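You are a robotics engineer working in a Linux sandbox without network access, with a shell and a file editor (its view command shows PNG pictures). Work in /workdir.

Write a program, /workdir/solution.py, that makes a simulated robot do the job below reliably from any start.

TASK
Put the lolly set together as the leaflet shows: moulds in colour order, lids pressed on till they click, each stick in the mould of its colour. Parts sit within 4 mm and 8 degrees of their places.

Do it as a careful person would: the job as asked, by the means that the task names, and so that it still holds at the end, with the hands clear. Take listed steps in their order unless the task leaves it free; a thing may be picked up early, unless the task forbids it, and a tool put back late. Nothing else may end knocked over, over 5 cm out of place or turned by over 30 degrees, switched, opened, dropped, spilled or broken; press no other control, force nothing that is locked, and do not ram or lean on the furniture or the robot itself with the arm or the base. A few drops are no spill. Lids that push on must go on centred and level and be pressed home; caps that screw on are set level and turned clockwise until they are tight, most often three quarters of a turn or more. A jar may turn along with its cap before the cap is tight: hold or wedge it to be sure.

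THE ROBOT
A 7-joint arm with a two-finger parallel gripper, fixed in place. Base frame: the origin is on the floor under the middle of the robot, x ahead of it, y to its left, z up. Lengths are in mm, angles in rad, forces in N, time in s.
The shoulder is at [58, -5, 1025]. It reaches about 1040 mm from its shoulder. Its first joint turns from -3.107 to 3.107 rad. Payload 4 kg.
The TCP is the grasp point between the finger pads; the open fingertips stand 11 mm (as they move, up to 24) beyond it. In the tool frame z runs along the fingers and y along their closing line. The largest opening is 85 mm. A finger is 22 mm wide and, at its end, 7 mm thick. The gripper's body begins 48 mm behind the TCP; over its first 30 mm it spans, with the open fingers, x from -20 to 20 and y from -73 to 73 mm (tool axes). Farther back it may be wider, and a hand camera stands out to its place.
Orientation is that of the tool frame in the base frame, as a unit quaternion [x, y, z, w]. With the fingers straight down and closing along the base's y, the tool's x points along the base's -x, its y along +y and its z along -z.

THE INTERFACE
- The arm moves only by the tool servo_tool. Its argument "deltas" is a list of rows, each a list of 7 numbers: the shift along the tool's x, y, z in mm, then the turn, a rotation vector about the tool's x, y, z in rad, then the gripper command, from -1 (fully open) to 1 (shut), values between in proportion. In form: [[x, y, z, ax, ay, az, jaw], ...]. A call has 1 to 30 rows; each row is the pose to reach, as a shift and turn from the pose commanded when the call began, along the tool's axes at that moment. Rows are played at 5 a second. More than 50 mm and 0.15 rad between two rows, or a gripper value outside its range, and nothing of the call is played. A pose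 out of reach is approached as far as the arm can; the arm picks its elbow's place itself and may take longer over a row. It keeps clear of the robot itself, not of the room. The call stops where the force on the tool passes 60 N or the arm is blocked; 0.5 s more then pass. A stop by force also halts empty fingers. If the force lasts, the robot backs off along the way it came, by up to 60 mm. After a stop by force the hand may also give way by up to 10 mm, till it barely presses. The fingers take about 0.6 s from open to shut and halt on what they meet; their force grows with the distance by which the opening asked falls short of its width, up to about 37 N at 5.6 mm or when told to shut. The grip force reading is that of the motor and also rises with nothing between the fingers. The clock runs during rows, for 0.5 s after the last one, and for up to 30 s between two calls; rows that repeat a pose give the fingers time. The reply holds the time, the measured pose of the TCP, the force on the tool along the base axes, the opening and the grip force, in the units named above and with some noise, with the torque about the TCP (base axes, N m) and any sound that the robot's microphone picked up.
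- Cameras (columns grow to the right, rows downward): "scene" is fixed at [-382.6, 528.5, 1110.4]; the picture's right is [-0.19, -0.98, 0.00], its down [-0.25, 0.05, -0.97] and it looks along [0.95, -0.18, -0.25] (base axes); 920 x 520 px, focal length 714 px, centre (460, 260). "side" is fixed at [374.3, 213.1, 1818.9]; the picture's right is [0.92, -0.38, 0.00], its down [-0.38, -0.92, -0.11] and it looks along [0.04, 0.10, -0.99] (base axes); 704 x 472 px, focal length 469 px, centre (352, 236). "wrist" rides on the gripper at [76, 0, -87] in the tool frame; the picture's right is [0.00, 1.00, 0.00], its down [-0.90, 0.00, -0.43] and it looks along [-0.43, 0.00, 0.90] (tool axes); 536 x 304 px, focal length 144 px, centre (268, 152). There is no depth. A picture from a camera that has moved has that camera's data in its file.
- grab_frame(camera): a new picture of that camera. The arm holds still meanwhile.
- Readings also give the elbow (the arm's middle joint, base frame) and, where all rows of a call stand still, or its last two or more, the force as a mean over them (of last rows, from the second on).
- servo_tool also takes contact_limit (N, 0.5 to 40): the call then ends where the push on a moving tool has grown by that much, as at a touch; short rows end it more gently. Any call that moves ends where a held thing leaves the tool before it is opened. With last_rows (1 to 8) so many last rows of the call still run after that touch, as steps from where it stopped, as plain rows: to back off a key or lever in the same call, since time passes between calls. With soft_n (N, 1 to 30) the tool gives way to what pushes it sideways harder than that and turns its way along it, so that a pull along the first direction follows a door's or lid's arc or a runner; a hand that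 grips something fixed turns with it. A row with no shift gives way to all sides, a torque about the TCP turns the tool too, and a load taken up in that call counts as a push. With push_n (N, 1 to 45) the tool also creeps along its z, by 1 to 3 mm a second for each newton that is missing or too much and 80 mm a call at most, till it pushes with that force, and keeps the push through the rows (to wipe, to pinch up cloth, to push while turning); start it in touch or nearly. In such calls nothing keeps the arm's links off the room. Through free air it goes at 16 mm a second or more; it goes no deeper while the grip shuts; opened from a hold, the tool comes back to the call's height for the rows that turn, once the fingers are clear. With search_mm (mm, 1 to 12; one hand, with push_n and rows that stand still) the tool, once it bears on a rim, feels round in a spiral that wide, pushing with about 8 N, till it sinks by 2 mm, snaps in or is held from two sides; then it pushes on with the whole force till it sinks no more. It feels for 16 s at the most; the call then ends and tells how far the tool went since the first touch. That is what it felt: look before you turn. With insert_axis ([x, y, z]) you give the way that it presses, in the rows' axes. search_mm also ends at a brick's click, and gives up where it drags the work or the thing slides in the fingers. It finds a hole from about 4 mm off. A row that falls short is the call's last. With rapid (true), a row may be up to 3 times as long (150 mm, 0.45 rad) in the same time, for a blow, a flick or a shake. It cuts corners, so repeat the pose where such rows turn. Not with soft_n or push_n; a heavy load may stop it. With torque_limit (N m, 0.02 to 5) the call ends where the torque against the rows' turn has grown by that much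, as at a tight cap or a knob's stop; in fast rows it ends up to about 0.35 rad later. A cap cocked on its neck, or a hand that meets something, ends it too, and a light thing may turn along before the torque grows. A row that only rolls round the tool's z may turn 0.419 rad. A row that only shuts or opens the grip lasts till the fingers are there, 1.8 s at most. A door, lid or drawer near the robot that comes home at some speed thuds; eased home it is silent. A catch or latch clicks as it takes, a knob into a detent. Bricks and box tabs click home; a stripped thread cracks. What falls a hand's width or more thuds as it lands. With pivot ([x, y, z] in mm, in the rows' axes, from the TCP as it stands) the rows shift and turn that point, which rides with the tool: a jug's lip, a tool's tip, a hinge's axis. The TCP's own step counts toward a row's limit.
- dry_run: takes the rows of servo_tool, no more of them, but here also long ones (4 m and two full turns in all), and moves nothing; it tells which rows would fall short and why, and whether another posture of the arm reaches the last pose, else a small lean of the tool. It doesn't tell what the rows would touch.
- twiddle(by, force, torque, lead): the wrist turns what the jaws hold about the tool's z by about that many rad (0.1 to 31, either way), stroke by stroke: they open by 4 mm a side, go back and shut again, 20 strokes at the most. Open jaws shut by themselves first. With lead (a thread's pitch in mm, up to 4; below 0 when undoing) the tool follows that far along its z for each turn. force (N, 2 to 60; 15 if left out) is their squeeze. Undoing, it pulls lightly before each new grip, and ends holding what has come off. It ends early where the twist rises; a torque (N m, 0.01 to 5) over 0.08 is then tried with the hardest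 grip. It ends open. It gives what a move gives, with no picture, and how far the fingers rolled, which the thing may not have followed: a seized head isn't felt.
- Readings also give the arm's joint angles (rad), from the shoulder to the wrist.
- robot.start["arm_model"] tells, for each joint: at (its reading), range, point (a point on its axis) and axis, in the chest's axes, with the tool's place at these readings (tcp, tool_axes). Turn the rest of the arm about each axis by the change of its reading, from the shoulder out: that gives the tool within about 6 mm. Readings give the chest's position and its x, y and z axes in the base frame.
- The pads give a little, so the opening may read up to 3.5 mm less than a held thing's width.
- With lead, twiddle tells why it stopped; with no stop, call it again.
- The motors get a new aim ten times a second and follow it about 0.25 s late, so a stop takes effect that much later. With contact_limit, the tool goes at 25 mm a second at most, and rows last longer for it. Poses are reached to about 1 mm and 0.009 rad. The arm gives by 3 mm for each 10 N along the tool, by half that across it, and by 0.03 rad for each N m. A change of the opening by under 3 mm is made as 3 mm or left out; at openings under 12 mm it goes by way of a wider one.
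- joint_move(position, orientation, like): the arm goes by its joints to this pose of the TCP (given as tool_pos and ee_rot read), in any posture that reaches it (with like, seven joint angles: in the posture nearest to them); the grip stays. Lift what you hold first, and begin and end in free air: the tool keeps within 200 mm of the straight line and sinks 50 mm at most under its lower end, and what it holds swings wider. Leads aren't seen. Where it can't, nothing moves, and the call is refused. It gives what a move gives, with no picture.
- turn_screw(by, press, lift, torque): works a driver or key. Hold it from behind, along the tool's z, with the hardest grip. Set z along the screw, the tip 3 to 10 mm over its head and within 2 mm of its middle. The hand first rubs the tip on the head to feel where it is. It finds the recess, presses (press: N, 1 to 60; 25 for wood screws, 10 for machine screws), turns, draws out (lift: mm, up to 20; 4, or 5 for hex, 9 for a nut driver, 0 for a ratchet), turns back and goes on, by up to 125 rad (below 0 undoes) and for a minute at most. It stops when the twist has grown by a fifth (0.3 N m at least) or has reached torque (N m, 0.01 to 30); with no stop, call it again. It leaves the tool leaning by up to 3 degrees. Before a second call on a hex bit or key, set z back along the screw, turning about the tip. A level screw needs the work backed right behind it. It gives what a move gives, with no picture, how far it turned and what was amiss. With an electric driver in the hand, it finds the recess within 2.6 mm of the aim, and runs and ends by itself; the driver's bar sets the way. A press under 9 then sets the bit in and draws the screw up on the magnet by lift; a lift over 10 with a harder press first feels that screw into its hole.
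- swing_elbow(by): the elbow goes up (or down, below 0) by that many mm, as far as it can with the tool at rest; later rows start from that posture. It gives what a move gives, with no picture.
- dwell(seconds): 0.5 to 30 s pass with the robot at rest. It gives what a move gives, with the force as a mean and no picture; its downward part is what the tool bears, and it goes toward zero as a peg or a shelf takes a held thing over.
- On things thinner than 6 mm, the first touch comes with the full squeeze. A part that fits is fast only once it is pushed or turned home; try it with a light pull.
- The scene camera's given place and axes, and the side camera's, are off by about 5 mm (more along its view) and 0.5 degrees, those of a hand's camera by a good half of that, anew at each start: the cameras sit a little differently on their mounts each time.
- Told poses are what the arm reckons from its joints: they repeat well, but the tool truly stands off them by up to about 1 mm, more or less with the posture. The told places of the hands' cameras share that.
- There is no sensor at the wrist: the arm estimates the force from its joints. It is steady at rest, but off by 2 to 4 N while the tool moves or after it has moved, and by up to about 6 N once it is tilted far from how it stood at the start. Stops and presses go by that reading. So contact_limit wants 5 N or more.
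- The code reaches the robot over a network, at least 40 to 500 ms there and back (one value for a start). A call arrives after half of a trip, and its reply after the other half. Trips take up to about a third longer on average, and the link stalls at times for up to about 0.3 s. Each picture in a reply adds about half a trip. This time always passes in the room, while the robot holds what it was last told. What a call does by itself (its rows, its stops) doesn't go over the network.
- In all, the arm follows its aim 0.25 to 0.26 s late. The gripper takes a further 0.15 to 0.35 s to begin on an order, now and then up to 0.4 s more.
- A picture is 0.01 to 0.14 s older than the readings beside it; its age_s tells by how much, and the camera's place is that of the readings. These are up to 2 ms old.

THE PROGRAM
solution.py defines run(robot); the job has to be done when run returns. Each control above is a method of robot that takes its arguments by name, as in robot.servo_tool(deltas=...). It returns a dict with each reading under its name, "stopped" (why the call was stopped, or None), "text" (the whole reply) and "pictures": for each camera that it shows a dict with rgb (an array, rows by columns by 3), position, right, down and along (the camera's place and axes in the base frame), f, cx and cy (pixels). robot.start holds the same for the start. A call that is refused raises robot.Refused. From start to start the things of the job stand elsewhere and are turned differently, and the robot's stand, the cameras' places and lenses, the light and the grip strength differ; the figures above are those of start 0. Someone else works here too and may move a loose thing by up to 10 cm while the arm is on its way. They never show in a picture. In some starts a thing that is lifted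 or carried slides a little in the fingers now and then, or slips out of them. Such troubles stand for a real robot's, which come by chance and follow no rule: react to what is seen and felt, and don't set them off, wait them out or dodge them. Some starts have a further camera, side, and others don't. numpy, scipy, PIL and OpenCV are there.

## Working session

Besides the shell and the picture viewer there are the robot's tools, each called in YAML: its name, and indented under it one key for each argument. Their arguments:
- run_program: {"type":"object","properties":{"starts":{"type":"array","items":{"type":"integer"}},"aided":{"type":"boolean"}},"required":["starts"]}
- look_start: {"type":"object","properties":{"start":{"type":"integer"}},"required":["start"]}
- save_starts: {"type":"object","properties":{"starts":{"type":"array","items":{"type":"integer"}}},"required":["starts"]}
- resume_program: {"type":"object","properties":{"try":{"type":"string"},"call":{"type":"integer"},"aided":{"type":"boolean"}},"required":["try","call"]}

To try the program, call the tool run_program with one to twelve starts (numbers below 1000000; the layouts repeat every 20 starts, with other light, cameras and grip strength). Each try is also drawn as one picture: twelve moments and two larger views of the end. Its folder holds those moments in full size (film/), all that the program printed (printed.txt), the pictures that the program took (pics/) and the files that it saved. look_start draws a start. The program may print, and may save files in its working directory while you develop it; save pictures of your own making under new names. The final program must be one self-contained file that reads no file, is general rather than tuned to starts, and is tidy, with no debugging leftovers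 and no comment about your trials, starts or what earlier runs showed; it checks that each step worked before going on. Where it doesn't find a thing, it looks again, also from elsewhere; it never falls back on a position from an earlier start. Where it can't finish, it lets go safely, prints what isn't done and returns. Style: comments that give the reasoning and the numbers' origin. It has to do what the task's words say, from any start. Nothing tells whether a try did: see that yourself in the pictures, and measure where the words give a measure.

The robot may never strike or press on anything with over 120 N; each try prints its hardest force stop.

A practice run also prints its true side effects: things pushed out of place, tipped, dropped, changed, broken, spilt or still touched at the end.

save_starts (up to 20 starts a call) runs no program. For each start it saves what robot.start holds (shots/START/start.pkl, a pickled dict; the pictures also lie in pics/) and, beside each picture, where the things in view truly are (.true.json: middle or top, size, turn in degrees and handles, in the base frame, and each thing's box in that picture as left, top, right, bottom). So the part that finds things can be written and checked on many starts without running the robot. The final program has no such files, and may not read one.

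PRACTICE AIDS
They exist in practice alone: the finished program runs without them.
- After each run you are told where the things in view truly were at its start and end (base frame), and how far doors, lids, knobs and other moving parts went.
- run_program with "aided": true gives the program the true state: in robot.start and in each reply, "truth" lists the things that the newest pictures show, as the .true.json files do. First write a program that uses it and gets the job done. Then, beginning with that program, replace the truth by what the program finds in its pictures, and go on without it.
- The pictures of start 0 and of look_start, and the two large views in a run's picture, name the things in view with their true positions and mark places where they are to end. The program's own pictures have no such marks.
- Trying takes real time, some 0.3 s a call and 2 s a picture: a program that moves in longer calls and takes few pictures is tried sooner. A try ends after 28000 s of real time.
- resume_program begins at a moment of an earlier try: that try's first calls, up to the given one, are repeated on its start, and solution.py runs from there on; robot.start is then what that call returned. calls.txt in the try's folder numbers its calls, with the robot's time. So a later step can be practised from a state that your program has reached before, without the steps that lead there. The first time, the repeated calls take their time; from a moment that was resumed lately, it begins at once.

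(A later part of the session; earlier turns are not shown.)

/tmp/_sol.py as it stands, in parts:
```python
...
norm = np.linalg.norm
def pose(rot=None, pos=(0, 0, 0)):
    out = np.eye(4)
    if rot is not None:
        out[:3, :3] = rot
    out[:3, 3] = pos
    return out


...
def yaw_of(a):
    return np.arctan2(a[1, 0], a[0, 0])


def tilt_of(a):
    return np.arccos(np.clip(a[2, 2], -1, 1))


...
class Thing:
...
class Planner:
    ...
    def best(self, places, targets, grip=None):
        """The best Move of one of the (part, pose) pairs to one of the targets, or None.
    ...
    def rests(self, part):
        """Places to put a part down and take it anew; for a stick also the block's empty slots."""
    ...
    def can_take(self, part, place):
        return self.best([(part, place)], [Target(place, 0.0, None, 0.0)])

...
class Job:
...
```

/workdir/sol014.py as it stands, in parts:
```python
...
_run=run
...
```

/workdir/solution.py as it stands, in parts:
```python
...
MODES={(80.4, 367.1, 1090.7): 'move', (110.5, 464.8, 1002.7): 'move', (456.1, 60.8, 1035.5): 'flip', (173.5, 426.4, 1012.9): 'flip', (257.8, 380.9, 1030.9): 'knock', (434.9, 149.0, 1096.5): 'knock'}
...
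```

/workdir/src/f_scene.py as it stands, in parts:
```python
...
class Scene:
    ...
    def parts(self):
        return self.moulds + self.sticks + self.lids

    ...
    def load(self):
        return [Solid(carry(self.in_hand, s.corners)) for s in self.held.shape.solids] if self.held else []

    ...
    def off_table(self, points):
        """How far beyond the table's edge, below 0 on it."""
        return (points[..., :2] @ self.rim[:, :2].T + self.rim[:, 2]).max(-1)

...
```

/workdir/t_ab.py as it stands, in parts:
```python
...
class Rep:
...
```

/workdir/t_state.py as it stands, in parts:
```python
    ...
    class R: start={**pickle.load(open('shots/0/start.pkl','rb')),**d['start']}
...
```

```bash
cd /workdir && cat > t_stops.py <<'E'
import sys,pickle,numpy as np
from scipy.spatial.transform import Rotation as R
L=pickle.load(open(f'runs/{sys.argv[1]}/log.pkl','rb'))
n=0
for i,(nm,k,rep) in enumerate(L):
    s=rep.get('stopped')
    if s and ('blocked' in s or ('force' in s and 'contact_limit' not in k)):
        M=R.from_quat(rep['ee_rot']).as_matrix(); p=np.array(rep['tool_pos'])
        print(i,s[:70],p.round(),'z',M[:,2].round(2),'x',M[:,0].round(2),'cam',(p+M@[76,0,-87]).round(),'F',rep['force'],'j',np.round(rep['joint angles'],2)); n+=1
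        if n>=int(sys.argv[2]): break
E
python t_stops.py 027_start322 7; python t_stops.py 027_start6545 7; cat t_state.py t_drop.py
```

```text
211 stopped in row 14: the force on the tool passed its limit at 60 N (the [ 731. -103.  890.] z [ 0.01 -0.03 -1.  ] x [ 0.88  0.47 -0.01] cam [797. -65. 977.] F [0.9, 0.6, 0.8] j [-0.09  1.04  0.17  0.66 -0.12  1.44  0.68]
234 stopped in row 10: the arm was blocked (hand on something outside); th [ 708. -125.  936.] z [ 0.03 -0.05 -1.  ] x [0.91 0.42 0.  ] cam [ 774.  -89. 1023.] F [0.8, -0.1, 7.3] j [-0.18  0.93 -0.01  0.74  0.06  1.43  0.6 ]
258 stopped in row 8: the force on the tool passed its limit at 60 N (the  [ 734. -104.  881.] z [ 0.12 -0.   -0.99] x [0.95 0.3  0.11] cam [796. -80. 976.] F [0.2, 0.2, -1.6] j [-0.18  0.95 -0.05  0.88  0.03  1.2   0.45]
282 stopped in row 12: the force on the tool passed its limit at 67 N (the [ 720. -111.  889.] z [-0.03 -0.06 -1.  ] x [ 0.89  0.46 -0.06] cam [790. -71. 972.] F [-0.9, 1.2, -4.2] j [-0.16  1.05 -0.07  0.64  0.13  1.47  0.59]
308 stopped in row 8: the force on the tool passed its limit at 60 N (the  [ 718. -129.  881.] z [ 0.2  -0.04 -0.98] x [0.97 0.14 0.19] cam [ 775. -115.  981.] F [1.0, 0.7, -2.1] j [-0.13  0.85  0.15  1.1  -0.13  0.99  0.41]
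331 stopped in row 10: the arm was blocked (hand on something outside); th [ 711. -123.  927.] z [-0.01 -0.08 -1.  ] x [ 0.88  0.47 -0.05] cam [ 779.  -80. 1010.] F [-0.4, 1.2, 17.4] j [-0.17  0.98 -0.07  0.67  0.14  1.49  0.61]
334 stopped in row 3: the force on the tool passed its limit at 60 N (the  [ 718. -114.  956.] z [-0.08 -0.09 -0.99] x [ 0.87  0.48 -0.11] cam [ 791.  -70. 1034.] F [-2.2, 4.9, 1.8] j [ 0.02  1.23  1.68  0.29 -1.46  1.98  0.84]
16 stopped in row 3: the arm was blocked (arm near the robot's body); the [102. 419. 990.] z [ 0.02  0.2  -0.98] x [0.1  0.98 0.2 ] cam [ 107.  476. 1090.] F [1.4, -0.1, -1.6] j [ 1.59  0.19  0.14  1.86 -0.04  0.89  0.04]
67 stopped in row 2: the arm was blocked (arm near the robot's body); the [ 28. 426. 986.] z [-0.02  0.21 -0.98] x [-0.07  0.97  0.21] cam [  24.  482. 1087.] F [0.3, 0.0, -0.3] j [ 1.65  0.2   0.01  1.86 -0.01  0.87  0.01]
"""t_state.py RUN: replays a try with its own solution, saves the scene at each next_step -> dumps/st_RUN_call.pkl ; state(S,name) rebuilds"""
import sys,pickle,numpy as np
from t_ab import load,Rep,Done
def one(run):
    S,L=load(run); R=Rep(L,1e9); S.print=lambda *a:None; ns=S.Job.next_step; out=[]
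    def f(self):
        sc=self.scene; P=sc.parts()
        d=dict(run=run,things=[(t.pose,t.hole,t.clicked) for t in [sc.rack]+P],fixtures=[(t.name,t.pose) for t in sc.fixtures],failed=[(P.index(p),t) for p,t in self.planner.failed],
               start={k:v for k,v in L[0][2].items() if k not in('pictures','truth')},**{k:getattr(sc,k) for k in 'mount table rim bearing area slots'.split()})
        pickle.dump(d,open(f'dumps/st_{run}_{R.i}.pkl','wb')); out.append(R.i); return ns(self)
    S.Job.next_step=f
    try: S._run(R)
    except Done: pass
    return run,out
def state(S,name):
    d=pickle.load(open(f'dumps/st_{name}.pkl','rb'))
    class R: start={**pickle.load(open('shots/0/start.pkl','rb')),**d['start']}
    J=S.Job(R); sc=J.scene
    for k in 'mount table rim bearing area slots'.split(): setattr(sc,k,d[k])
    for t,(p,h,c) in zip([sc.rack]+sc.parts(),d['things']): t.pose,t.hole,t.clicked=p,h,c
    sc.fixtures=[S.Thing(n,getattr(S,n.upper()),place=p) for n,p in d['fixtures']]
    J.planner.failed=[(sc.parts()[i],t) for i,t in d['failed']]
    return J
if __name__=='__main__':
    from multiprocessing import Pool
    for o in Pool(2).imap(one,sys.argv[1:]): print(o,flush=True)
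"""t_drop.py a b: random drops (seeds a..b), planning only"""
import sys,time,numpy as np
from t_plan import S,scene,play
def setup(seed):
    rng=np.random.default_rng(seed); J=scene(seed%20); sc=J.scene; S.LOG=lambda *a:None
    k=int(rng.integers(0,15)); n=0
    while True:
        m=J.next_step()
        if isinstance(m,S.Push): m.part.pose=S.shift(*m.stroke)@m.part.pose; continue
        home=m.target.index in J.open_holes(m.part)
        if n>=k: break
        m.part.pose=m.target.pose.copy()
        if home: m.part.hole=m.target.index; n+=1
    p=m.part; a,b=p.pose[:3,3].copy(),m.target.pose[:3,3]
    ways={S.MOULD:[(0,1.53,0)]*5+[(1.53,0,0)]*2+[(0,np.pi,0)],S.LID:[(0,0,0)]*3+[(0,np.pi,0)]*4+[(0,np.pi/2,0)],S.STICK:[(0,np.pi/2,0)]}[p.shape]
    w=ways[rng.integers(len(ways))]
    while True:
        xy=a+(b-a)*rng.uniform(0,.9)+rng.normal(0,45,3); P=S.flat_pose(*xy[:2],sc.table+60,rng.uniform(0,6.3))@S.turn(*w)
        for _ in range(4): P=S.raised(P,-sc.floor_gap(S.carry(P,p.shape.skin)).min())
        pts=S.carry(P,p.shape.skin)
        if sc.off_table(P[:3,3])>-15 or S.RACK.hull.distance(S.carry(S.inverse(sc.rack.pose),pts)).min()<0: continue
        if min(t.distance(pts).min() for t in sc.things(p) if t.shape is not S.MAT)>0.5: break
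    p.pose=P; near=min((t.distance(pts).min(),t.name) for t in sc.things(p) if t.shape is not S.MAT)
    return J,p,f'{seed} L{seed%20} {p.name} t{np.degrees(S.tilt_of(P)):.0f} r{S.norm(P[:2,3]-sc.kin.shoulder[:2]):.0f} {near[1]} {near[0]:.0f}:'
def one(seed):
    J,p,s=setup(seed); return s+play(J,40)
if __name__=='__main__':
    from multiprocessing import Pool
    a=[int(x) for x in sys.argv[1:]]
    for o in Pool(2).imap(one,range(*a) if len(a)==2 else a[1:] if a[0]<0 else a): print(o,flush=True)
```

View /workdir/runs/027_start322/film.png

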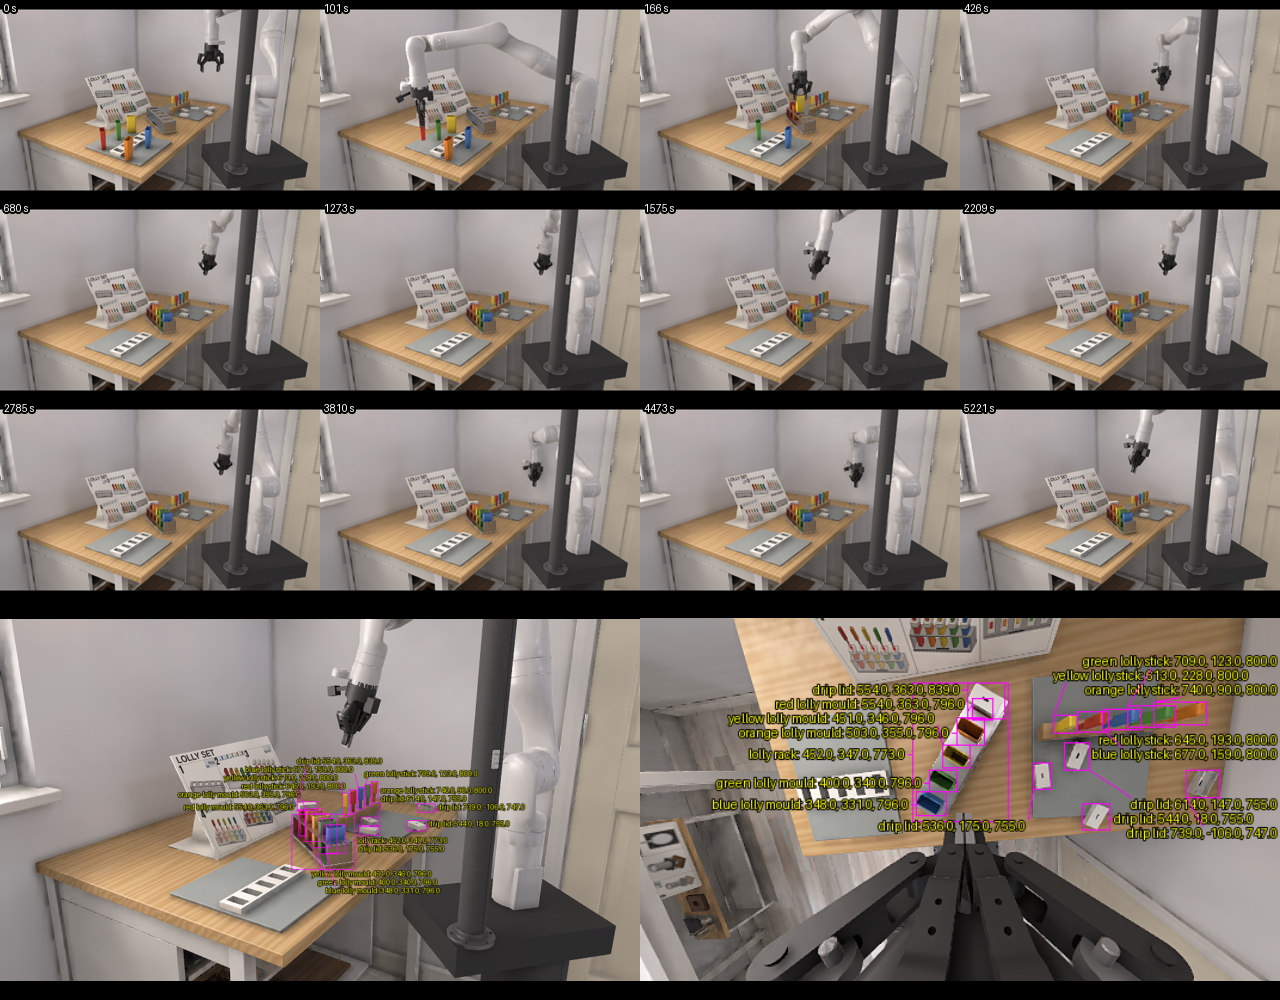

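```bash
cd /workdir && cat t_ab.py t_plan.py dev.py; sed -n 1,150p src/b_shapes.py
```

```text
import sys,pickle,types,numpy as np
np.set_printoptions(precision=2,suppress=True,linewidth=200)
class Done(BaseException): pass
class Rep:
    class Refused(Exception): pass
    def __init__(s,L,stop=1e9): s.L=L; s.i=0; s.start=L[0][2]; s.stop=stop
    def __getattr__(s,n):
        def g(**k):
            s.i+=1
            if s.i>=len(s.L) or s.i>s.stop: raise Done
            if s.L[s.i][0]!=n: print('diverged',s.i); raise Done
            return s.L[s.i][2]
        return g
def load(run):
    S=types.ModuleType('s'); exec(open(f'runs/{run}/solution.py').read(),S.__dict__); return S,pickle.load(open(f'runs/{run}/log.pkl','rb'))
def one(a):
    run,stop=a; S,L=load(run); R=Rep(L,stop); old=S.Job.locate; out=[]
    def locate(self,target,views):
        sc=self.scene
        if sc.held.shape is S.LID and len(views)==2:
            base=sc.seated(S.MOULD,target.index); ps=[]
            for vs in (views,views[:1],views[1:]):
                f=sc.fit_near(base,vs,base.pose,(1.5,.4,.015,.03),(3,2,1.5,1.2)); ps.append(S.carry(f.pose,[0,0,45]))
            Rm=views[1].tool[:3,:3]; d=(S.inverse(sc.as_taken)@sc.in_hand) if hasattr(sc,'as_taken') else np.eye(4)
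            out.append(f'{run} {R.i} above {(ps[1]-ps[0])@Rm} hover {(ps[2]-ps[0])@Rm} inhand {(sc.in_hand-getattr(sc,"as_taken",sc.in_hand))[:3,3]}')
        return old(self,target,views)
    S.Job.locate=locate
    try: S._run(R)
    except Done: pass
    return '\n'.join(out)
if __name__=='__main__':
    from multiprocessing import Pool
    for o in Pool(2).imap(one,[('013_start2',210),('013_start3',230),('014_start17',260),('014_start19',220),('014_start4',345)]): print(o,flush=True)
import sys,time,numpy as np,dev,pickle
S=dev.load()
class FakeRobot: pass
def scene(n):
    d=pickle.load(open(f'scenes/{n}.pkl','rb'))
    R=FakeRobot(); R.start={**pickle.load(open('shots/0/start.pkl','rb')),**d['start']}; J=S.Job(R); sc=J.scene
    for t,(n_,p) in zip([sc.rack]+sc.parts(),d['things']): t.pose=p
    sc.fixtures=[S.Thing(n_,getattr(S,n_.upper()),place=p) for n_,p in d['fixtures']]
    sc.slots,sc.table,sc.rim,sc.bearing=d['slots'],d['table'],d['rim'],d['bearing']
    return J
def lean(t): return np.degrees(np.arccos(-t[2,2]))
def play(J,steps=30):
    sc,P,arm=J.scene,J.planner,J.arm; out=''; worst=0; T0=time.process_time()
    arm.aim=sc.kin.stance(sc.kin.around(sc.bearing,450,1020),0.3)
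    for _ in range(steps):
        t0=time.process_time()
        try: m=J.next_step()
        except S.Trouble as e: out+=f' <{e}>'; break
        worst=max(worst,time.process_time()-t0)
        if not m: break
        if time.process_time()-T0>250: out+=" <SLOW>"; break
        if isinstance(m,S.Push):
            out+=' PUSH%.0f(l%.0f g%.1f)'%(S.norm(m.stroke),lean(m.start),P.finger_room(m.part,m.start)); m.part.pose=S.shift(*m.stroke)@m.part.pose; continue
        a=m.part.pose@m.grip.hold; b=m.target.pose@m.grip.hold; s=''; arm.width=m.opening; gap=P.room(a,m.grip,P.cloud(m.part))[0]
        try:
            P.route(arm,S.backed_off(a,45),[]); arm.aim=S.backed_off(a,45); arm.width=m.grip.width; sc.held=m.part
            P.route(arm,S.raised(b,m.target.entry+S.HOVER),[S.Solid(S.carry(S.inverse(m.grip.hold),q.corners)) for q in m.part.shape.solids])
        except S.Trouble: s='NOWAY'
        sc.held=None; m.part.pose=m.target.pose.copy(); arm.aim=S.backed_off(b,45); home=m.target.index in J.open_holes(m.part)
        if home: m.part.hole=m.target.index
        d=f"{m.part.name.split()[-1][0].upper()}{m.part.label if m.part.label<5 else ''}{'xy'[m.grip.axis]}{lean(a):.0f}>{lean(b):.0f}"
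        if not home: out+=f" [{d} to {m.target.index} t{np.degrees(S.tilt_of(m.target.pose)):.0f} s{m.score:.1f} g{gap:.0f}{s}]"
        elif m.score<4.3 or s: out+=f" {d}(s{m.score:.1f} g{gap:.0f} a{m.grip.area:.0f}){s}"
        else: out+='.'
    return out+f' left {sum(p.hole is None for p in sc.parts())} worst {worst:.0f}s'
def one(n): return f'{n}:'+play(scene(n))
if __name__=='__main__':
    from multiprocessing import Pool
    for o in Pool(2).imap(one,[int(a) for a in sys.argv[1:]] or range(20)): print(o,flush=True)
import pickle,glob,sys,os,time
def load(*mods):
    src=''.join(open(f'/workdir/src/{m}.py').read() for m in mods) if mods else ''.join(open(f).read() for f in sorted(glob.glob('/workdir/src/*.py')))
    open('/tmp/_sol.py','w').write(src+'\ndef LOG(*a): pass\n'); sys.path.insert(0,'/tmp'); sys.modules.pop('_sol',None); sys.dont_write_bytecode=True
    import _sol; return _sol
def things(shots):
    th={}
    for s in shots:
        for t in s['truth'] or []: th[(t['name'],tuple(t['centre']))]=t
    return list(th.values())
import numpy as np
np.set_printoptions(precision=2,suppress=True,linewidth=200)
import cv2
def views_of(S,shots,M=np.eye(4)):
    g=np.mean([S.white_balance(s['pic']['rgb']) for s in shots[:3]],0)
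    E0=S.pose(np.array([[0,-.9028,-.4301],[1,0,0],[0,-.4301,.9028]]),[76.3,0,-86.7])
    vs=[S.View(s['pic'],g,S.pose(S.camera_pose(s['pic'])[:3,:3]@E0[:3,:3].T,s['at'][:3,3]),s['w'],E0@M) for s in shots]
    for v,s in zip(vs,shots): v.raw=s['pic']['rgb']; v.tag=s.get('tag')
    return vs
def tpose(S,t): return S.flat_pose(*t['centre'],np.radians(t['yaw']))
def overlay(S,v,items,k=4,pad=14,size=None):
    im=cv2.resize(v.raw[:,:,::-1],None,fx=k,fy=k,interpolation=cv2.INTER_CUBIC); pts=[]
    for shape,label,T,*o in items:
        e=S.find_edges(shape,label,v,T,o[0] if o else (),1.2)
        pts.append(v.pixels(S.carry(T,shape.corners)))
        if not e: continue
        uv=v.pixels(S.carry(T,e[0]))
        for a,b,f in zip(uv,e[2],e[3]):
            cv2.circle(im,tuple(int(x) for x in (a+.5)*k),1,(255,0,255) if f>0.3 and np.linalg.norm(a-b)<0.7 else (255,255,0),-1)
    pts=np.vstack(pts)
    if size:
        c=((pts.min(0)+pts.max(0))/2*k); return cv2.getRectSubPix(im,size,(float(np.clip(c[0],0,im.shape[1])),float(np.clip(c[1],0,im.shape[0]))))
    return im
def grid(ims,c,f='v/a.jpg'):
    ims=list(ims)
    while len(ims)%c: ims.append(ims[0]*0)
    cv2.imwrite('/workdir/'+f,np.vstack([np.hstack(ims[i:i+c]) for i in range(0,len(ims),c)]))


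# ----------------------------------------------------------------------------
# Shapes. Sizes are measured from close pictures of the set and of the hand.
# A part's origin is its middle, x is its thin way, y its wide way, z up.
# ----------------------------------------------------------------------------

def box(x, y, z):
    """Corners of the box with these three (low, high) ranges."""
    return np.array([(a, b, c) for a in x for b in y for c in z], float)


def both(half):
    return (-half, half)


def ring(half_x, half_y, radius, z):
    """A level rectangle with rounded corners."""
    points = []
    for k, (sx, sy) in enumerate(((1, 1), (-1, 1), (-1, -1), (1, -1))):
        for angle in np.pi / 2 * (k + np.array([0, 0.5, 1] if radius else [0])):
            points.append((sx * (half_x - radius) + radius * np.cos(angle),
                           sy * (half_y - radius) + radius * np.sin(angle), z))
    return np.array(points)


class Solid:
    """A convex body: its corners, face planes, and edges with both faces' normals."""

    def __init__(self, *corners):
        self.corners = np.vstack(corners)
        hull = ConvexHull(self.corners)
        self.planes = np.unique(hull.equations.round(4), axis=0)
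        self.middle = self.corners.mean(0)
        self.radius = norm(self.corners - self.middle, axis=1).max()
        self.low, self.high = self.corners.min(0), self.corners.max(0)
        self.triangles = self.corners[hull.simplices]
        self.edges = []
        for face, neighbours in enumerate(hull.neighbors):
            for opposite, other in enumerate(neighbours):
                one, two = hull.equations[face, :3], hull.equations[other, :3]
                if other > face and one @ two < 0.999:
                    self.edges.append((*np.delete(self.triangles[face], opposite, 0), one, two))

    def distance(self, points):
        """Signed distance; a little short beyond edges, which errs on the safe side."""
        return (points @ self.planes[:, :3].T + self.planes[:, 3]).max(-1)

    def hides(self, eye, points):
        """Whether the sight line from the eye to each point runs through the body."""
        gap = self.planes[:, :3] @ eye + self.planes[:, 3] + 0.15  # its own edges stay in sight
        rate = (points - eye) @ self.planes[:, :3].T
        meet = -gap / np.where(abs(rate) < 1e-9, 1e-9, rate)
        enter = np.where(rate < 0, meet, 0).max(1)
        return enter < np.minimum(np.where(rate >= 0, meet, 1).min(1), 1)

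    def skin(self, spacing):
        """Points spread over the surface, corners and edges first."""
        points = [self.corners]
        for a, b, _, _ in self.edges:
            points.append(np.linspace(a, b, int(norm(b - a) / spacing) + 2))
        for a, b, c in self.triangles:
            n = int(max(norm(b - a), norm(c - a)) / spacing) + 2
            points.append([a + (b - a) * i / n + (c - a) * j / n for i in range(n) for j in range(n - i)])
        points = np.vstack(points)
        keep = np.unique(np.round(points / spacing), axis=0, return_index=True)[1]
        return np.vstack([self.corners, points[keep]])


class Shape:
    """Convex bodies, and points along their edges for matching with pictures.
    Marks are closed outlines (points, normal) on a face whose inside looks dark."""

    def __init__(self, solids, marks=(), spacing=3.0, creases=True):
        self.solids = solids
        self.corners = np.vstack([s.corners for s in solids])
        self.radius = norm(self.corners, axis=1).max()
        self.hull = Solid(self.corners)
        self.skin = np.vstack([s.skin(min(1.4 * spacing, 15)) for s in solids])
        lines = [(a, b, one, two, s.middle, creases and one @ two < 0.3, False)
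                 for s in solids for a, b, one, two in s.edges]
        for outline, normal in marks:
            lines += [(a, b, normal, normal, outline.mean(0), True, True)
                      for a, b in zip(outline, np.roll(outline, 1, 0))]
        rows = []
        for a, b, *rest in lines:
            count = int(round(norm(b - a) / spacing))
            rows += [(a + (b - a) * (k + 0.5) / count, (b - a) / norm(b - a), *rest) for k in range(count)]
        (self.points, self.along, self.face1, self.face2, self.inside,
         self.crease, self.mark) = (np.array(column) for column in zip(*rows))

    def distance(self, points):
        return np.min([s.distance(points) for s in self.solids], axis=0)


def stick_shape():
    handle = Solid(*[ring(5.6 - inset, 9.6 - inset, 3 - 0.6 * inset, z)
                     for inset, z in ((1.5, 52.5), (0, 49.5), (0, 10.5), (1.5, 7.5))])
    blade = Solid(box(both(1.4), both(5), (-48.5, 7.5)), box(both(1.4), both(2), (-52.5, 7.5)))
    return Shape([handle, blade], spacing=2.5, creases=False)


def rack_shape():
    plates = [box(both(135), both(34), (31.4, 33)), box(both(135), both(39.5), (-33, -24.5))]
    plates += [box((side * 135, side * 133.4), both(34), (-24.5, 31.4)) for side in (-1, 1)]
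    holes = [(ring(11.6, 23.7, 0, 33) + [PITCH * k, 0, 0], UP) for k in range(-2, 3)]
    return Shape([Solid(plate) for plate in plates], holes, spacing=6.0)


PITCH = 52.0
RACK = rack_shape()
MOULD = Shape([Solid(ring(11.8, 23.8, 4, 45), ring(8, 20, 4, -45))],
              [(ring(9.7, 21.7, 1.9, 45), UP)], creases=False)
LID = Shape([Solid(box(both(14.65), both(26.63), both(6.8)))], [(ring(1.9, 6.1, 0, 6.8), UP)], spacing=2.5)
STICK = stick_shape()

# Fixed things, with their origin on the table top. The leaflet's is the middle of
# its lower edge; it is an A3 sheet that leans back by 30 degrees, toward its y.
MAT = Shape([Solid(box(both(154), both(124), (0, 8)))], spacing=8.0)
HOLDER = Shape([Solid(box(both(117.5), both(29.5), (0, 20)))],
               [(ring(9.5, 21.5, 0, 20) + [47 * k, 0, 0], UP) for k in range(-2, 3)], spacing=6.0)
BLOCK = Shape([Solid(box(both(118), both(12.5), (0, 38)))], spacing=8.0)
LEAFLET = Shape([Solid(box(both(212), (0, 400), (0, 1)), box(both(212), (150, 400), (1, 262)))], spacing=30.0)


def fingertip(width):
    """How far the fingertips stand beyond the TCP: they swing on 57 mm links."""
    return 23.9 - 0.94 * (57.15 - np.sqrt(57.15 ** 2 - (width / 2 - 5) ** 2))


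@lru_cache(maxsize=None)
def hand_solids(width):
    """The hand in the tool frame. The first two bodies are the pads."""
    half, tip = width / 2, fingertip(width)
    side = [
        np.vstack([box(both(11), (half, half + 7.5), (tip - 38, tip - 3)),
                   box(both(8), (half, half + 7.5), (tip - 3, tip))]),
        box(both(8), (half + 7, half + 14.5), (tip - 45, tip - 6)),
        np.vstack([box(both(15), (half + 1, half + 15), (tip - 39, tip - 50)),
                   box(both(15), (half + 20, half + 35), (tip - 47, tip - 55)),
                   box(both(19.5), (8, 63 + 0.3 * half), (-62, -100)),
                   box(both(19.5), (half - 2, half + 10), (tip - 52, tip - 60))])]
    bodies = [corners * [1, s, 1] for corners in side for s in (1, -1)]
    bodies += [np.vstack([box(both(19), both(23), (-48, -50)), box(both(22), both(45), (-82, -100))]),
               np.vstack([ring(30, 42, 25, -92), ring(41, 41, 40, -100), ring(48, 48, 47, -340)]),
               box((-55, -20), both(20), (-128, -80)),     # a housing opposite the camera
               box((20, 104), both(19), (-132, -80)),      # the hand camera on its bracket
               box((20, 88), both(48), (-195, -148))]      # the arm's own camera housing
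    return [Solid(corners) for corners in bodies]
```

```bash
cd /workdir && grep -n "STRESS\|pushed\|after push\|trouble\|lid?" runs/027_start322/log.txt | cut -c1-170 | head -24
```

```text
4:36 lid? [619.3 -37.6 750.8] -> [620.  -38.2 755. ] 1 0.68 sup 0.81 seen 198 x [-0.01 -0.09  0.08 -0.    0.01  0.  ]
6:36 lid? [614.3 147.4 750.8] -> [614.4 146.9 755.3] 0 0.73 sup 0.87 seen 224 x [ 0.01 -0.03 -0.01 -0.   -0.   -0.  ]
8:36 lid? [544.3  17.4 750.8] -> [544.4  17.5 755. ] 1 0.71 sup 0.87 seen 174 x [ 0.02 -0.    0.07  0.01 -0.01  0.  ]
10:36 lid? [536.8 174.9 754.8] -> [537.  174.9 754.8] 0 0.72 sup 0.86 seen 205 x [ 0.02 -0.07 -0.02  0.   -0.01  0.01]
12:36 lid? [634.3  69.9 754.8] -> [635.3  71.  755.1] 0 0.68 sup 0.81 seen 206 x [-0.04  0.01 -0.02  0.    0.01  0.  ]
14:36 lid? [349.3 327.4 750.8] -> [351.8 327.3 746.2] 1 0 sup 0.97 seen 9 x [ 0.7   0.02 -0.21 -0.    0.    0.  ]
17:36 lid? [561.8 347.4 750.8] -> [564.2 350.  746.6] 180 0 sup 0.39 seen 6 x [ 2.38  2.61  0.01  0.   -0.    0.  ]
19:36 lid? [454.3 342.4 750.8] -> [457.4 343.9 747. ] 1 0 sup 0.97 seen 7 x [0.38 0.1  0.04 0.   0.   0.  ]
21:36 lid? [529.3 344.9 750.8] -> [527.1 343.9 750.7] 14 0 sup 0.66 seen 15 x [-0.25 -0.05 -0.02 -0.   -0.    0.  ]
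23:36 lid? [391.8 324.9 750.8] -> [386.3 323.  753.1] 14 0 sup 0.66 seen 11 x [-0.33  0.02  0.23  0.    0.    0.01]
185:148 pushed lid [40.1 20.5  0. ] [0.5 0.3 0.6] [ 2.2  0.4 -1.5]
186:150 after push lid 1 sup 0.91 seen 79 x [ 0.02 -1.78  0.15 -0.01 -0.    0.  ]
196:157 pushed lid [40.1 20.5  0. ] [-0.1  0.4 -0.4] [-1.2 -2.  -0.3]
197:159 after push lid 1 sup 0.58 seen 85 x [ 3.   -6.13 -1.31  0.    0.01  0.04]
207:166 pushed lid [26.1 14.8  0. ] [ 0.6 -0.2  0.2] [ 0.6 -0.7 -2.6]
208:168 after push lid 1 sup 0.69 seen 89 x [ 1.22 -2.89 -0.72  0.01  0.01  0.04]
216:175 pushed lid [-38.5 -23.4   0. ] [-0.4 -0.5 -0.2] [ 2.1  1.8 -0.2]
217:177 after push lid 1 sup 0.02 seen 60 x [-1.02 -0.37  0.02 -0.   -0.   -0.19]
218:177 trouble the lid can't be seen where it was pushed
244:199 lid? [529.3 344.9 750.8] -> [530.3 340.7 755.5] 43 0 sup 0.66 seen 35 x [ 1.48 -0.11  0.51 -0.01  0.01  0.03]
245:199 lid? [429.3 324.9 750.8] -> [426.  327.5 746.6] 180 0 sup 0.58 seen 31 x [-3.31  2.53 -0.06  0.    0.   -0.08]
246:199 lid? [479.3 334.9 750.8] -> [476.6 335.4 746.4] 180 0 sup 0.60 seen 39 x [-2.65  0.5  -0.18  0.    0.    0.  ]
247:199 lid? [ 739.3 -107.6  746.8] -> [ 739.1 -107.   746.7] 3 0.59 sup 0.70 seen 209 x [-0.05 -0.07 -0.13 -0.    0.   -0.  ]
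248:199 lid? [ 84.3 392.4 746.8] -> [ 83.8 391.6 746.7] 180 0.29 sup 0.44 seen 76 x [-0.51 -0.79  0.14 -0.    0.   -0.01]
```

```bash
cd /workdir && cat > t_state.py <<'E'
"""t_state.py RUN:STOP: replays a try with its own solution, saves the scene at each next_step -> dumps/st_RUN_call.pkl ; state(S,name) rebuilds"""
import sys,pickle,numpy as np
from t_ab import load,Rep,Done
def one(a):
    run,stop=(a.split(':')+['1000000'])[:2]
    S,L=load(run); R=Rep(L,int(stop)); S.print=lambda *a:None; stress=hasattr(S,'_ns'); ns=S._ns if stress else S.Job.next_step; out=[]
    def dump(self):
        sc=self.scene; P=sc.parts()
        d=dict(run=run,things=[(t.pose,t.hole,t.clicked) for t in [sc.rack]+P],fixtures=[(t.name,t.pose) for t in sc.fixtures],failed=[(P.index(p),t) for p,t in self.planner.failed],
               start={k:v for k,v in L[0][2].items() if k not in('pictures','truth')},**{k:getattr(sc,k) for k in 'mount table rim bearing area slots'.split()})
        pickle.dump(d,open(f'dumps/st_{run}_{R.i}.pkl','wb')); out.append(R.i)
    outer=S.Job.next_step
    def f(self): dump(self); return outer(self)
    S.Job.next_step=f
    if stress:
        p=np.array(R.start['tool_pos']); key=min(S.MODES,key=lambda q:S.norm(p-q)); s=S._s; s.mode=S.MODES[key]; s.done=set(); s.rng=np.random.default_rng(int(sum(key))+S.SEED)
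        s.drops={int(s.rng.integers(0,5)),int(s.rng.integers(5,8)),int(s.rng.integers(8,10)),int(s.rng.integers(10,15))}
    try: S._run(R)
    except Done: pass
    return run,out
def state(S,name):
    d=pickle.load(open(f'dumps/st_{name}.pkl','rb'))
    class R: start={**pickle.load(open('shots/0/start.pkl','rb')),**d['start']}
    J=S.Job(R); sc=J.scene
    for k in 'mount table rim bearing area slots'.split(): setattr(sc,k,d[k])
    for t,(p,h,c) in zip([sc.rack]+sc.parts(),d['things']): t.pose,t.hole,t.clicked=p,h,c
    sc.fixtures=[S.Thing(n,getattr(S,n.upper()),place=p) for n,p in d['fixtures']]
    return J
if __name__=='__main__':
    from multiprocessing import Pool
    for o in Pool(2).imap(one,sys.argv[1:]): print(o,flush=True)
E
timeout 560 python t_state.py 027_start322:205 027_start1029
```

```text
('027_start322', [36, 53, 69, 86, 103, 119, 142, 150, 159, 168])
('027_start1029', [35, 51, 68, 96, 114, 131, 151, 171, 191, 219, 247, 271, 299, 315, 333, 349, 378, 394, 410, 431])
```

```bash
cd /workdir && for r in 1029 1231; do grep "STRESS\|Looking\|lolly" runs/027_start$r/printed.txt | cut -c1-250; grep -n "lean\|trouble" runs/027_start$r/log.txt | cut -c1-140 | tail -14; done
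```

```text
STRESS knock [([664.0, -118.0, 753.0], 13)]
Looking again: knock.
STRESS knock [([664.0, -118.0, 753.0], 13)]
Looking again: knock.
STRESS knock [([601.0, 240.0, 799.0], 8), ([601.0, 234.0, 841.0], 8), ([601.0, 234.0, 841.0], 8)]
Looking again: knock.
The lolly set is put together.
174:219 lean yellow mould 2 [-0.4  0.6  0. ] 0.01 sup 0.75 seen 215 x [-0.16 -0.18  0.03  0.   -0.01  0.01]
176:219 lean green mould 3 [-0.2 -0.6 -0. ] 0.01 sup 0.63 seen 157 x [ 0.68 -0.16 -0.04 -0.01  0.   -0.01]
178:219 lean blue mould 4 [ 0.7 -0.4 -0. ] 0.0 sup 0.66 seen 216 x [ 0.78  0.21 -0.01 -0.   -0.   -0.01]
290:356 trouble knock
293:378 lean lid 0 [ 0.9  0.5 -1.3] 0.01 sup 0.84 seen 141 x [ 0.51 -0.29  0.   -0.   -0.01  0.01]
295:378 lean lid 1 [-0.5 -1.6 -1.2] 0.01 sup 0.76 seen 202 x [ 0.19  0.18  0.04 -0.01  0.    0.  ]
297:378 lean lid 2 [ 1.3 -4.8  0.7] 0.14 sup 0.69 seen 220 x [ 4.4  -0.94  1.09  0.03  0.1   0.01]
299:378 lean lid 3 [-0.1  0.3 -1. ] 0.01 sup 0.86 seen 210 x [ 0.52  1.03  0.31 -0.    0.    0.01]
301:378 lean lid 4 [ 1.1  0.3 -1.2] 0.01 sup 0.85 seen 241 x [ 0.11  0.92  0.11 -0.   -0.01 -0.  ]
326:431 lean lid 0 [ 0.8  0.1 -1.3] 0.01 sup 0.80 seen 144 x [ 0.35 -0.66  0.02 -0.   -0.01  0.01]
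328:431 lean lid 1 [-0.7 -1.5 -1.1] 0.0 sup 0.79 seen 202 x [-0.06  0.25  0.11 -0.01 -0.    0.  ]
330:431 lean lid 2 [ 0.8 -4.8  0.9] 0.15 sup 0.73 seen 218 x [-0.5   0.01  0.16  0.01  0.01  0.01]
332:431 lean lid 3 [-0.5  0.7 -1.1] 0.0 sup 0.81 seen 169 x [-0.2   0.67  0.19 -0.   -0.    0.01]
334:431 lean lid 4 [ 0.8  0.4 -1.1] 0.0 sup 0.84 seen 201 x [-0.12  0.22  0.22 -0.   -0.    0.  ]
STRESS knock [([658.0, -20.0, 753.0], 18)]
Looking again: knock.
STRESS knock [([440.0, 318.0, 798.0], 7), ([440.0, 313.0, 841.0], 7), ([658.0, -20.0, 753.0], 18)]
Looking again: knock.
STRESS knock [([388.0, 318.0, 798.0], 7), ([388.0, 313.0, 840.0], 7), ([388.0, 313.0, 841.0], 7)]
Looking again: knock.
Looking again: the lid lies the other way up.
The lolly set is put together.
311:377 lean lid 2 [ 0.2 -4.1  1. ] 0.13 sup 0.69 seen 150 x [ 3.69 -0.64  1.32  0.03  0.11  0.  ]
313:377 lean lid 3 [ 0.1 -0.9 -0.7] 0.01 sup 0.80 seen 127 x [0.55 0.22 0.63 0.01 0.   0.  ]
315:377 lean lid 4 [ 0.9 -0.4 -1.2] 0.01 sup 0.88 seen 54 x [ 0.43  0.77  0.14  0.01 -0.01 -0.01]
323:380 trouble the lid lies the other way up
325:401 lean lid 0 [ 0.9  0.2 -1.2] 0.01 sup 0.76 seen 175 x [ 0.38 -0.27  0.09 -0.    0.01 -0.  ]
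327:401 lean lid 1 [-0.5 -0.8 -1. ] 0.01 sup 0.66 seen 149 x [ 0.03 -0.25 -0.19  0.01 -0.01  0.01]
329:401 lean lid 2 [ 0.3 -4.4  0.8] 3.02 sup 0.73 seen 160 x [-0.15 -0.17 -0.02 -0.   -0.01  0.  ]
331:401 lean lid 3 [-0.1 -1.6 -1. ] 0.01 sup 0.86 seen 168 x [ 0.3  -0.48  0.34  0.01 -0.    0.  ]
333:401 lean lid 4 [ 0.6 -1.1 -1.3] 0.01 sup 0.79 seen 105 x [ 0.16  0.07  0.03  0.   -0.    0.  ]
360:456 lean lid 0 [ 0.6  0.6 -1.1] 0.01 sup 0.72 seen 193 x [ 0.03  0.06  0.23  0.   -0.    0.  ]
362:456 lean lid 1 [-0.4 -0.4 -1. ] 0.02 sup 0.66 seen 146 x [ 0.16  0.09 -0.21  0.02 -0.02  0.01]
364:456 lean lid 2 [ 0.1 -4.   0.8] 3.02 sup 0.73 seen 153 x [-0.22  0.42 -0.06  0.   -0.   -0.  ]
366:456 lean lid 3 [-0.3 -1.6 -1. ] 0.01 sup 0.78 seen 108 x [-0.09  0.52  0.27  0.01 -0.01  0.  ]
368:456 lean lid 4 [-0.1 -1.5 -1.2] 0.0 sup 0.94 seen 27 x [-0.19  0.06  0.16  0.    0.    0.01]
```

```bash
cd /workdir && cat > t1.py <<'E'
import dev,numpy as np,time
from t_state import state
S=dev.load()
J=state(S,'027_start322_142'); sc,P=J.scene,J.planner
for p in ([731,-103,890],[708,-125,936],[718,-129,881],[739,-106,747]): print(p,sc.off_table(np.array(p,float)))
print(sc.rim, sc.bearing, [(t.name,t.pose[:3,3].round()) for t in sc.fixtures])
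for l in sc.lids: print(l.pose[:3,3].round(),l.hole,S.tilt_of(l.pose), np.degrees(S.yaw_of(l.pose)), sc.off_table(l.pose[:3,3]))
l=min((l for l in sc.lids if l.hole is None),key=lambda l:S.norm(l.pose[:2,3]-[620,-38])); l.pose=l.pose@S.UPTURN
print('take',P.can_take(l,l.pose) is not None)
R=P.rests(l); print(len(R)); seen=set()
goals=P.goals(l,1)
for r in R:
    k=(tuple(r.pose[:3,3].round()))
    print(k,round(np.degrees(S.tilt_of(r.pose))),round(np.degrees(S.yaw_of(r.pose))),'goal',P.best([(l,r.pose)],goals) is not None,'from',P.best([(l,l.pose)],[r]) is not None, round(S.norm(r.pose[:2,3]-sc.kin.shoulder[:2])))
E
timeout 500 python t1.py
```

```text
[731, -103, 890] -51.880830406449945
[708, -125, 936] -52.45910732630193
[718, -129, 881] -42.576870062297644
[739, -106, 747] -44.11703334388346
[[    0.7     -0.71  -639.81]
 [   -0.71     0.71  -397.46]
 [   -0.       1.    -957.42]
 [    1.      -0.   -1014.28]
 [   -0.71    -0.7    351.57]
 [   -0.63    -0.78   286.89]
 [    0.58     0.82 -1034.07]
 [    0.72     0.69  -997.35]] 0.6768335396924829 [('leaflet', array([584., 477., 740.])), ('mat', array([234., 543., 740.])), ('mat', array([648., 132., 740.])), ('holder', array([219., 530., 740.])), ('block', array([677., 158., 740.]))]
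[614. 147. 755.] None 1.4901161193847656e-08 111.96951951111605 -187.93600260075334
[537. 175. 755.] None 0.0 138.27824707826684 -152.7372565930021
[544.  18. 755.] None 0.0 106.1303395655472 -47.06594910586949
[554. 362. 839.] 0 2.9802322387695312e-08 -171.6851397136882 -297.11776369339543
[620. -38. 755.] None 0.0 27.084355920098606 -61.433248067444424
take True
96
(np.float64(698.0), np.float64(-47.0), np.float64(747.0)) 0 0 goal True from False 640
(np.float64(698.0), np.float64(-47.0), np.float64(747.0)) 0 30 goal True from False 640
(np.float64(698.0), np.float64(-47.0), np.float64(747.0)) 0 60 goal True from False 640
(np.float64(698.0), np.float64(-47.0), np.float64(747.0)) 0 90 goal True from False 640
(np.float64(698.0), np.float64(-47.0), np.float64(747.0)) 0 120 goal True from False 640
(np.float64(698.0), np.float64(-47.0), np.float64(747.0)) 0 150 goal True from False 640
(np.float64(334.0), np.float64(709.0), np.float64(747.0)) 0 0 goal True from False 760
(np.float64(334.0), np.float64(709.0), np.float64(747.0)) 0 30 goal True from False 760
(np.float64(334.0), np.float64(709.0), np.float64(747.0)) 0 60 goal True from False 760
(np.float64(334.0), np.float64(709.0), np.float64(747.0)) 0 90 goal False from False 760
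(np.float64(334.0), np.float64(709.0), np.float64(747.0)) 0 120 goal True from False 760
(np.float64(334.0), np.float64(709.0), np.float64(747.0)) 0 150 goal True from False 760
(np.float64(430.0), np.float64(493.0), np.float64(747.0)) 0 0 goal True from False 616
(np.float64(430.0), np.float64(493.0), np.float64(747.0)) 0 30 goal True from False 616
(np.float64(430.0), np.float64(493.0), np.float64(747.0)) 0 60 goal True from False 616
(np.float64(430.0), np.float64(493.0), np.float64(747.0)) 0 90 goal True from False 616
(np.float64(430.0), np.float64(493.0), np.float64(747.0)) 0 120 goal True from False 616
(np.float64(430.0), np.float64(493.0), np.float64(747.0)) 0 150 goal True from False 616
(np.float64(820.0), np.float64(237.0), np.float64(747.0)) 0 0 goal True from False 796
(np.float64(820.0), np.float64(237.0), np.float64(747.0)) 0 30 goal True from False 796
(np.float64(820.0), np.float64(237.0), np.float64(747.0)) 0 60 goal True from False 796
(np.float64(820.0), np.float64(237.0), np.float64(747.0)) 0 90 goal True from False 796
(np.float64(820.0), np.float64(237.0), np.float64(747.0)) 0 120 goal True from False 796
(np.float64(820.0), np.float64(237.0), np.float64(747.0)) 0 150 goal True from False 796
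(np.float64(698.0), np.float64(-47.0), np.float64(754.0)) 90 0 goal False from False 640
(np.float64(698.0), np.float64(-47.0), np.float64(754.0)) 90 30 goal False from False 640
(np.float64(698.0), np.float64(-47.0), np.float64(754.0)) 90 60 goal False from False 640
(np.float64(698.0), np.float64(-47.0), np.float64(754.0)) 90 90 goal False from False 640
(np.float64(698.0), np.float64(-47.0), np.float64(754.0)) 90 120 goal False from False 640
(np.float64(698.0), np.float64(-47.0), np.float64(754.0)) 90 150 goal False from False 640
(np.float64(698.0), np.float64(-47.0), np.float64(754.0)) 90 180 goal False from False 640
(np.float64(698.0), np.float64(-47.0), np.float64(754.0)) 90 -150 goal False from False 640
(np.float64(698.0), np.float64(-47.0), np.float64(754.0)) 90 -120 goal False from False 640
(np.float64(698.0), np.float64(-47.0), np.float64(754.0)) 90 -90 goal False from False 640
(np.float64(698.0), np.float64(-47.0), np.float64(754.0)) 90 -60 goal False from False 640
(np.float64(698.0), np.float64(-47.0), np.float64(754.0)) 90 -30 goal False from False 640
(np.float64(334.0), np.float64(709.0), np.float64(754.0)) 90 0 goal False from False 760
(np.float64(334.0), np.float64(709.0), np.float64(754.0)) 90 30 goal False from False 760
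(np.float64(334.0), np.float64(709.0), np.float64(754.0)) 90 60 goal False from False 760
(np.float64(334.0), np.float64(709.0), np.float64(754.0)) 90 90 goal False from False 760
(np.float64(334.0), np.float64(709.0), np.float64(754.0)) 90 120 goal False from False 760
(np.float64(334.0), np.float64(709.0), np.float64(754.0)) 90 150 goal False from False 760
(np.float64(334.0), np.float64(709.0), np.float64(754.0)) 90 180 goal False from False 760
(np.float64(334.0), np.float64(709.0), np.float64(754.0)) 90 -150 goal False from False 760
(np.float64(334.0), np.float64(709.0), np.float64(754.0)) 90 -120 goal False from False 760
(np.float64(334.0), np.float64(709.0), np.float64(754.0)) 90 -90 goal False from False 760
(np.float64(334.0), np.float64(709.0), np.float64(754.0)) 90 -60 goal False from False 760
(np.float64(334.0), np.float64(709.0), np.float64(754.0)) 90 -30 goal False from False 760
(np.float64(430.0), np.float64(493.0), np.float64(754.0)) 90 0 goal False from False 616
(np.float64(430.0), np.float64(493.0), np.float64(754.0)) 90 30 goal False from False 616
(np.float64(430.0), np.float64(493.0), np.float64(754.0)) 90 60 goal False from False 616
(np.float64(430.0), np.float64(493.0), np.float64(754.0)) 90 90 goal False from False 616
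(np.float64(430.0), np.float64(493.0), np.float64(754.0)) 90 120 goal False from False 616
(np.float64(430.0), np.float64(493.0), np.float64(754.0)) 90 150 goal False from False 616
(np.float64(430.0), np.float64(493.0), np.float64(754.0)) 90 180 goal False from False 616
(np.float64(430.0), np.float64(493.0), np.float64(754.0)) 90 -150 goal False from False 616
(np.float64(430.0), np.float64(493.0), np.float64(754.0)) 90 -120 goal False from False 616
(np.float64(430.0), np.float64(493.0), np.float64(754.0)) 90 -90 goal False from False 616
(np.float64(430.0), np.float64(493.0), np.float64(754.0)) 90 -60 goal False from False 616
(np.float64(430.0), np.float64(493.0), np.float64(754.0)) 90 -30 goal False from False 616
(np.float64(808.0), np.float64(233.0), np.float64(754.0)) 90 0 goal False from False 784
(np.float64(808.0), np.float64(233.0), np.float64(754.0)) 90 30 goal False from False 784
(np.float64(808.0), np.float64(233.0), np.float64(754.0)) 90 60 goal False from False 784
(np.float64(808.0), np.float64(233.0), np.float64(754.0)) 90 90 goal False from False 784
(np.float64(808.0), np.float64(233.0), np.float64(754.0)) 90 120 goal False from False 784
(np.float64(808.0), np.float64(233.0), np.float64(754.0)) 90 150 goal False from False 784
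(np.float64(808.0), np.float64(233.0), np.float64(754.0)) 90 180 goal False from False 784
(np.float64(808.0), np.float64(233.0), np.float64(754.0)) 90 -150 goal False from False 784
(np.float64(808.0), np.float64(233.0), np.float64(754.0)) 90 -120 goal False from False 784
(np.float64(808.0), np.float64(233.0), np.float64(754.0)) 90 -90 goal False from False 784
(np.float64(808.0), np.float64(233.0), np.float64(754.0)) 90 -60 goal False from False 784
(np.float64(808.0), np.float64(233.0), np.float64(754.0)) 90 -30 goal False from False 784
(np.float64(698.0), np.float64(-47.0), np.float64(747.0)) 180 180 goal False from True 640
(np.float64(698.0), np.float64(-47.0), np.float64(747.0)) 180 -150 goal False from True 640
(np.float64(698.0), np.float64(-47.0), np.float64(747.0)) 180 -120 goal False from True 640
(np.float64(698.0), np.float64(-47.0), np.float64(747.0)) 180 -90 goal False from True 640
(np.float64(698.0), np.float64(-47.0), np.float64(747.0)) 180 -60 goal False from True 640
(np.float64(698.0), np.float64(-47.0), np.float64(747.0)) 180 -30 goal False from True 640
(np.float64(334.0), np.float64(709.0), np.float64(747.0)) 180 180 goal False from True 760
(np.float64(334.0), np.float64(709.0), np.float64(747.0)) 180 -150 goal False from True 760
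(np.float64(334.0), np.float64(709.0), np.float64(747.0)) 180 -120 goal False from False 760
(np.float64(334.0), np.float64(709.0), np.float64(747.0)) 180 -90 goal False from False 760
(np.float64(334.0), np.float64(709.0), np.float64(747.0)) 180 -60 goal False from True 760
(np.float64(334.0), np.float64(709.0), np.float64(747.0)) 180 -30 goal False from True 760
(np.float64(430.0), np.float64(493.0), np.float64(747.0)) 180 180 goal False from True 616
(np.float64(430.0), np.float64(493.0), np.float64(747.0)) 180 -150 goal False from True 616
(np.float64(430.0), np.float64(493.0), np.float64(747.0)) 180 -120 goal False from True 616
(np.float64(430.0), np.float64(493.0), np.float64(747.0)) 180 -90 goal False from True 616
(np.float64(430.0), np.float64(493.0), np.float64(747.0)) 180 -60 goal False from True 616
(np.float64(430.0), np.float64(493.0), np.float64(747.0)) 180 -30 goal False from True 616
(np.float64(820.0), np.float64(237.0), np.float64(747.0)) 180 180 goal False from False 796
(np.float64(820.0), np.float64(237.0), np.float64(747.0)) 180 -150 goal False from False 796
(np.float64(820.0), np.float64(237.0), np.float64(747.0)) 180 -120 goal False from True 796
(np.float64(820.0), np.float64(237.0), np.float64(747.0)) 180 -90 goal False from True 796
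(np.float64(820.0), np.float64(237.0), np.float64(747.0)) 180 -60 goal False from True 796
(np.float64(820.0), np.float64(237.0), np.float64(747.0)) 180 -30 goal False from True 796
```

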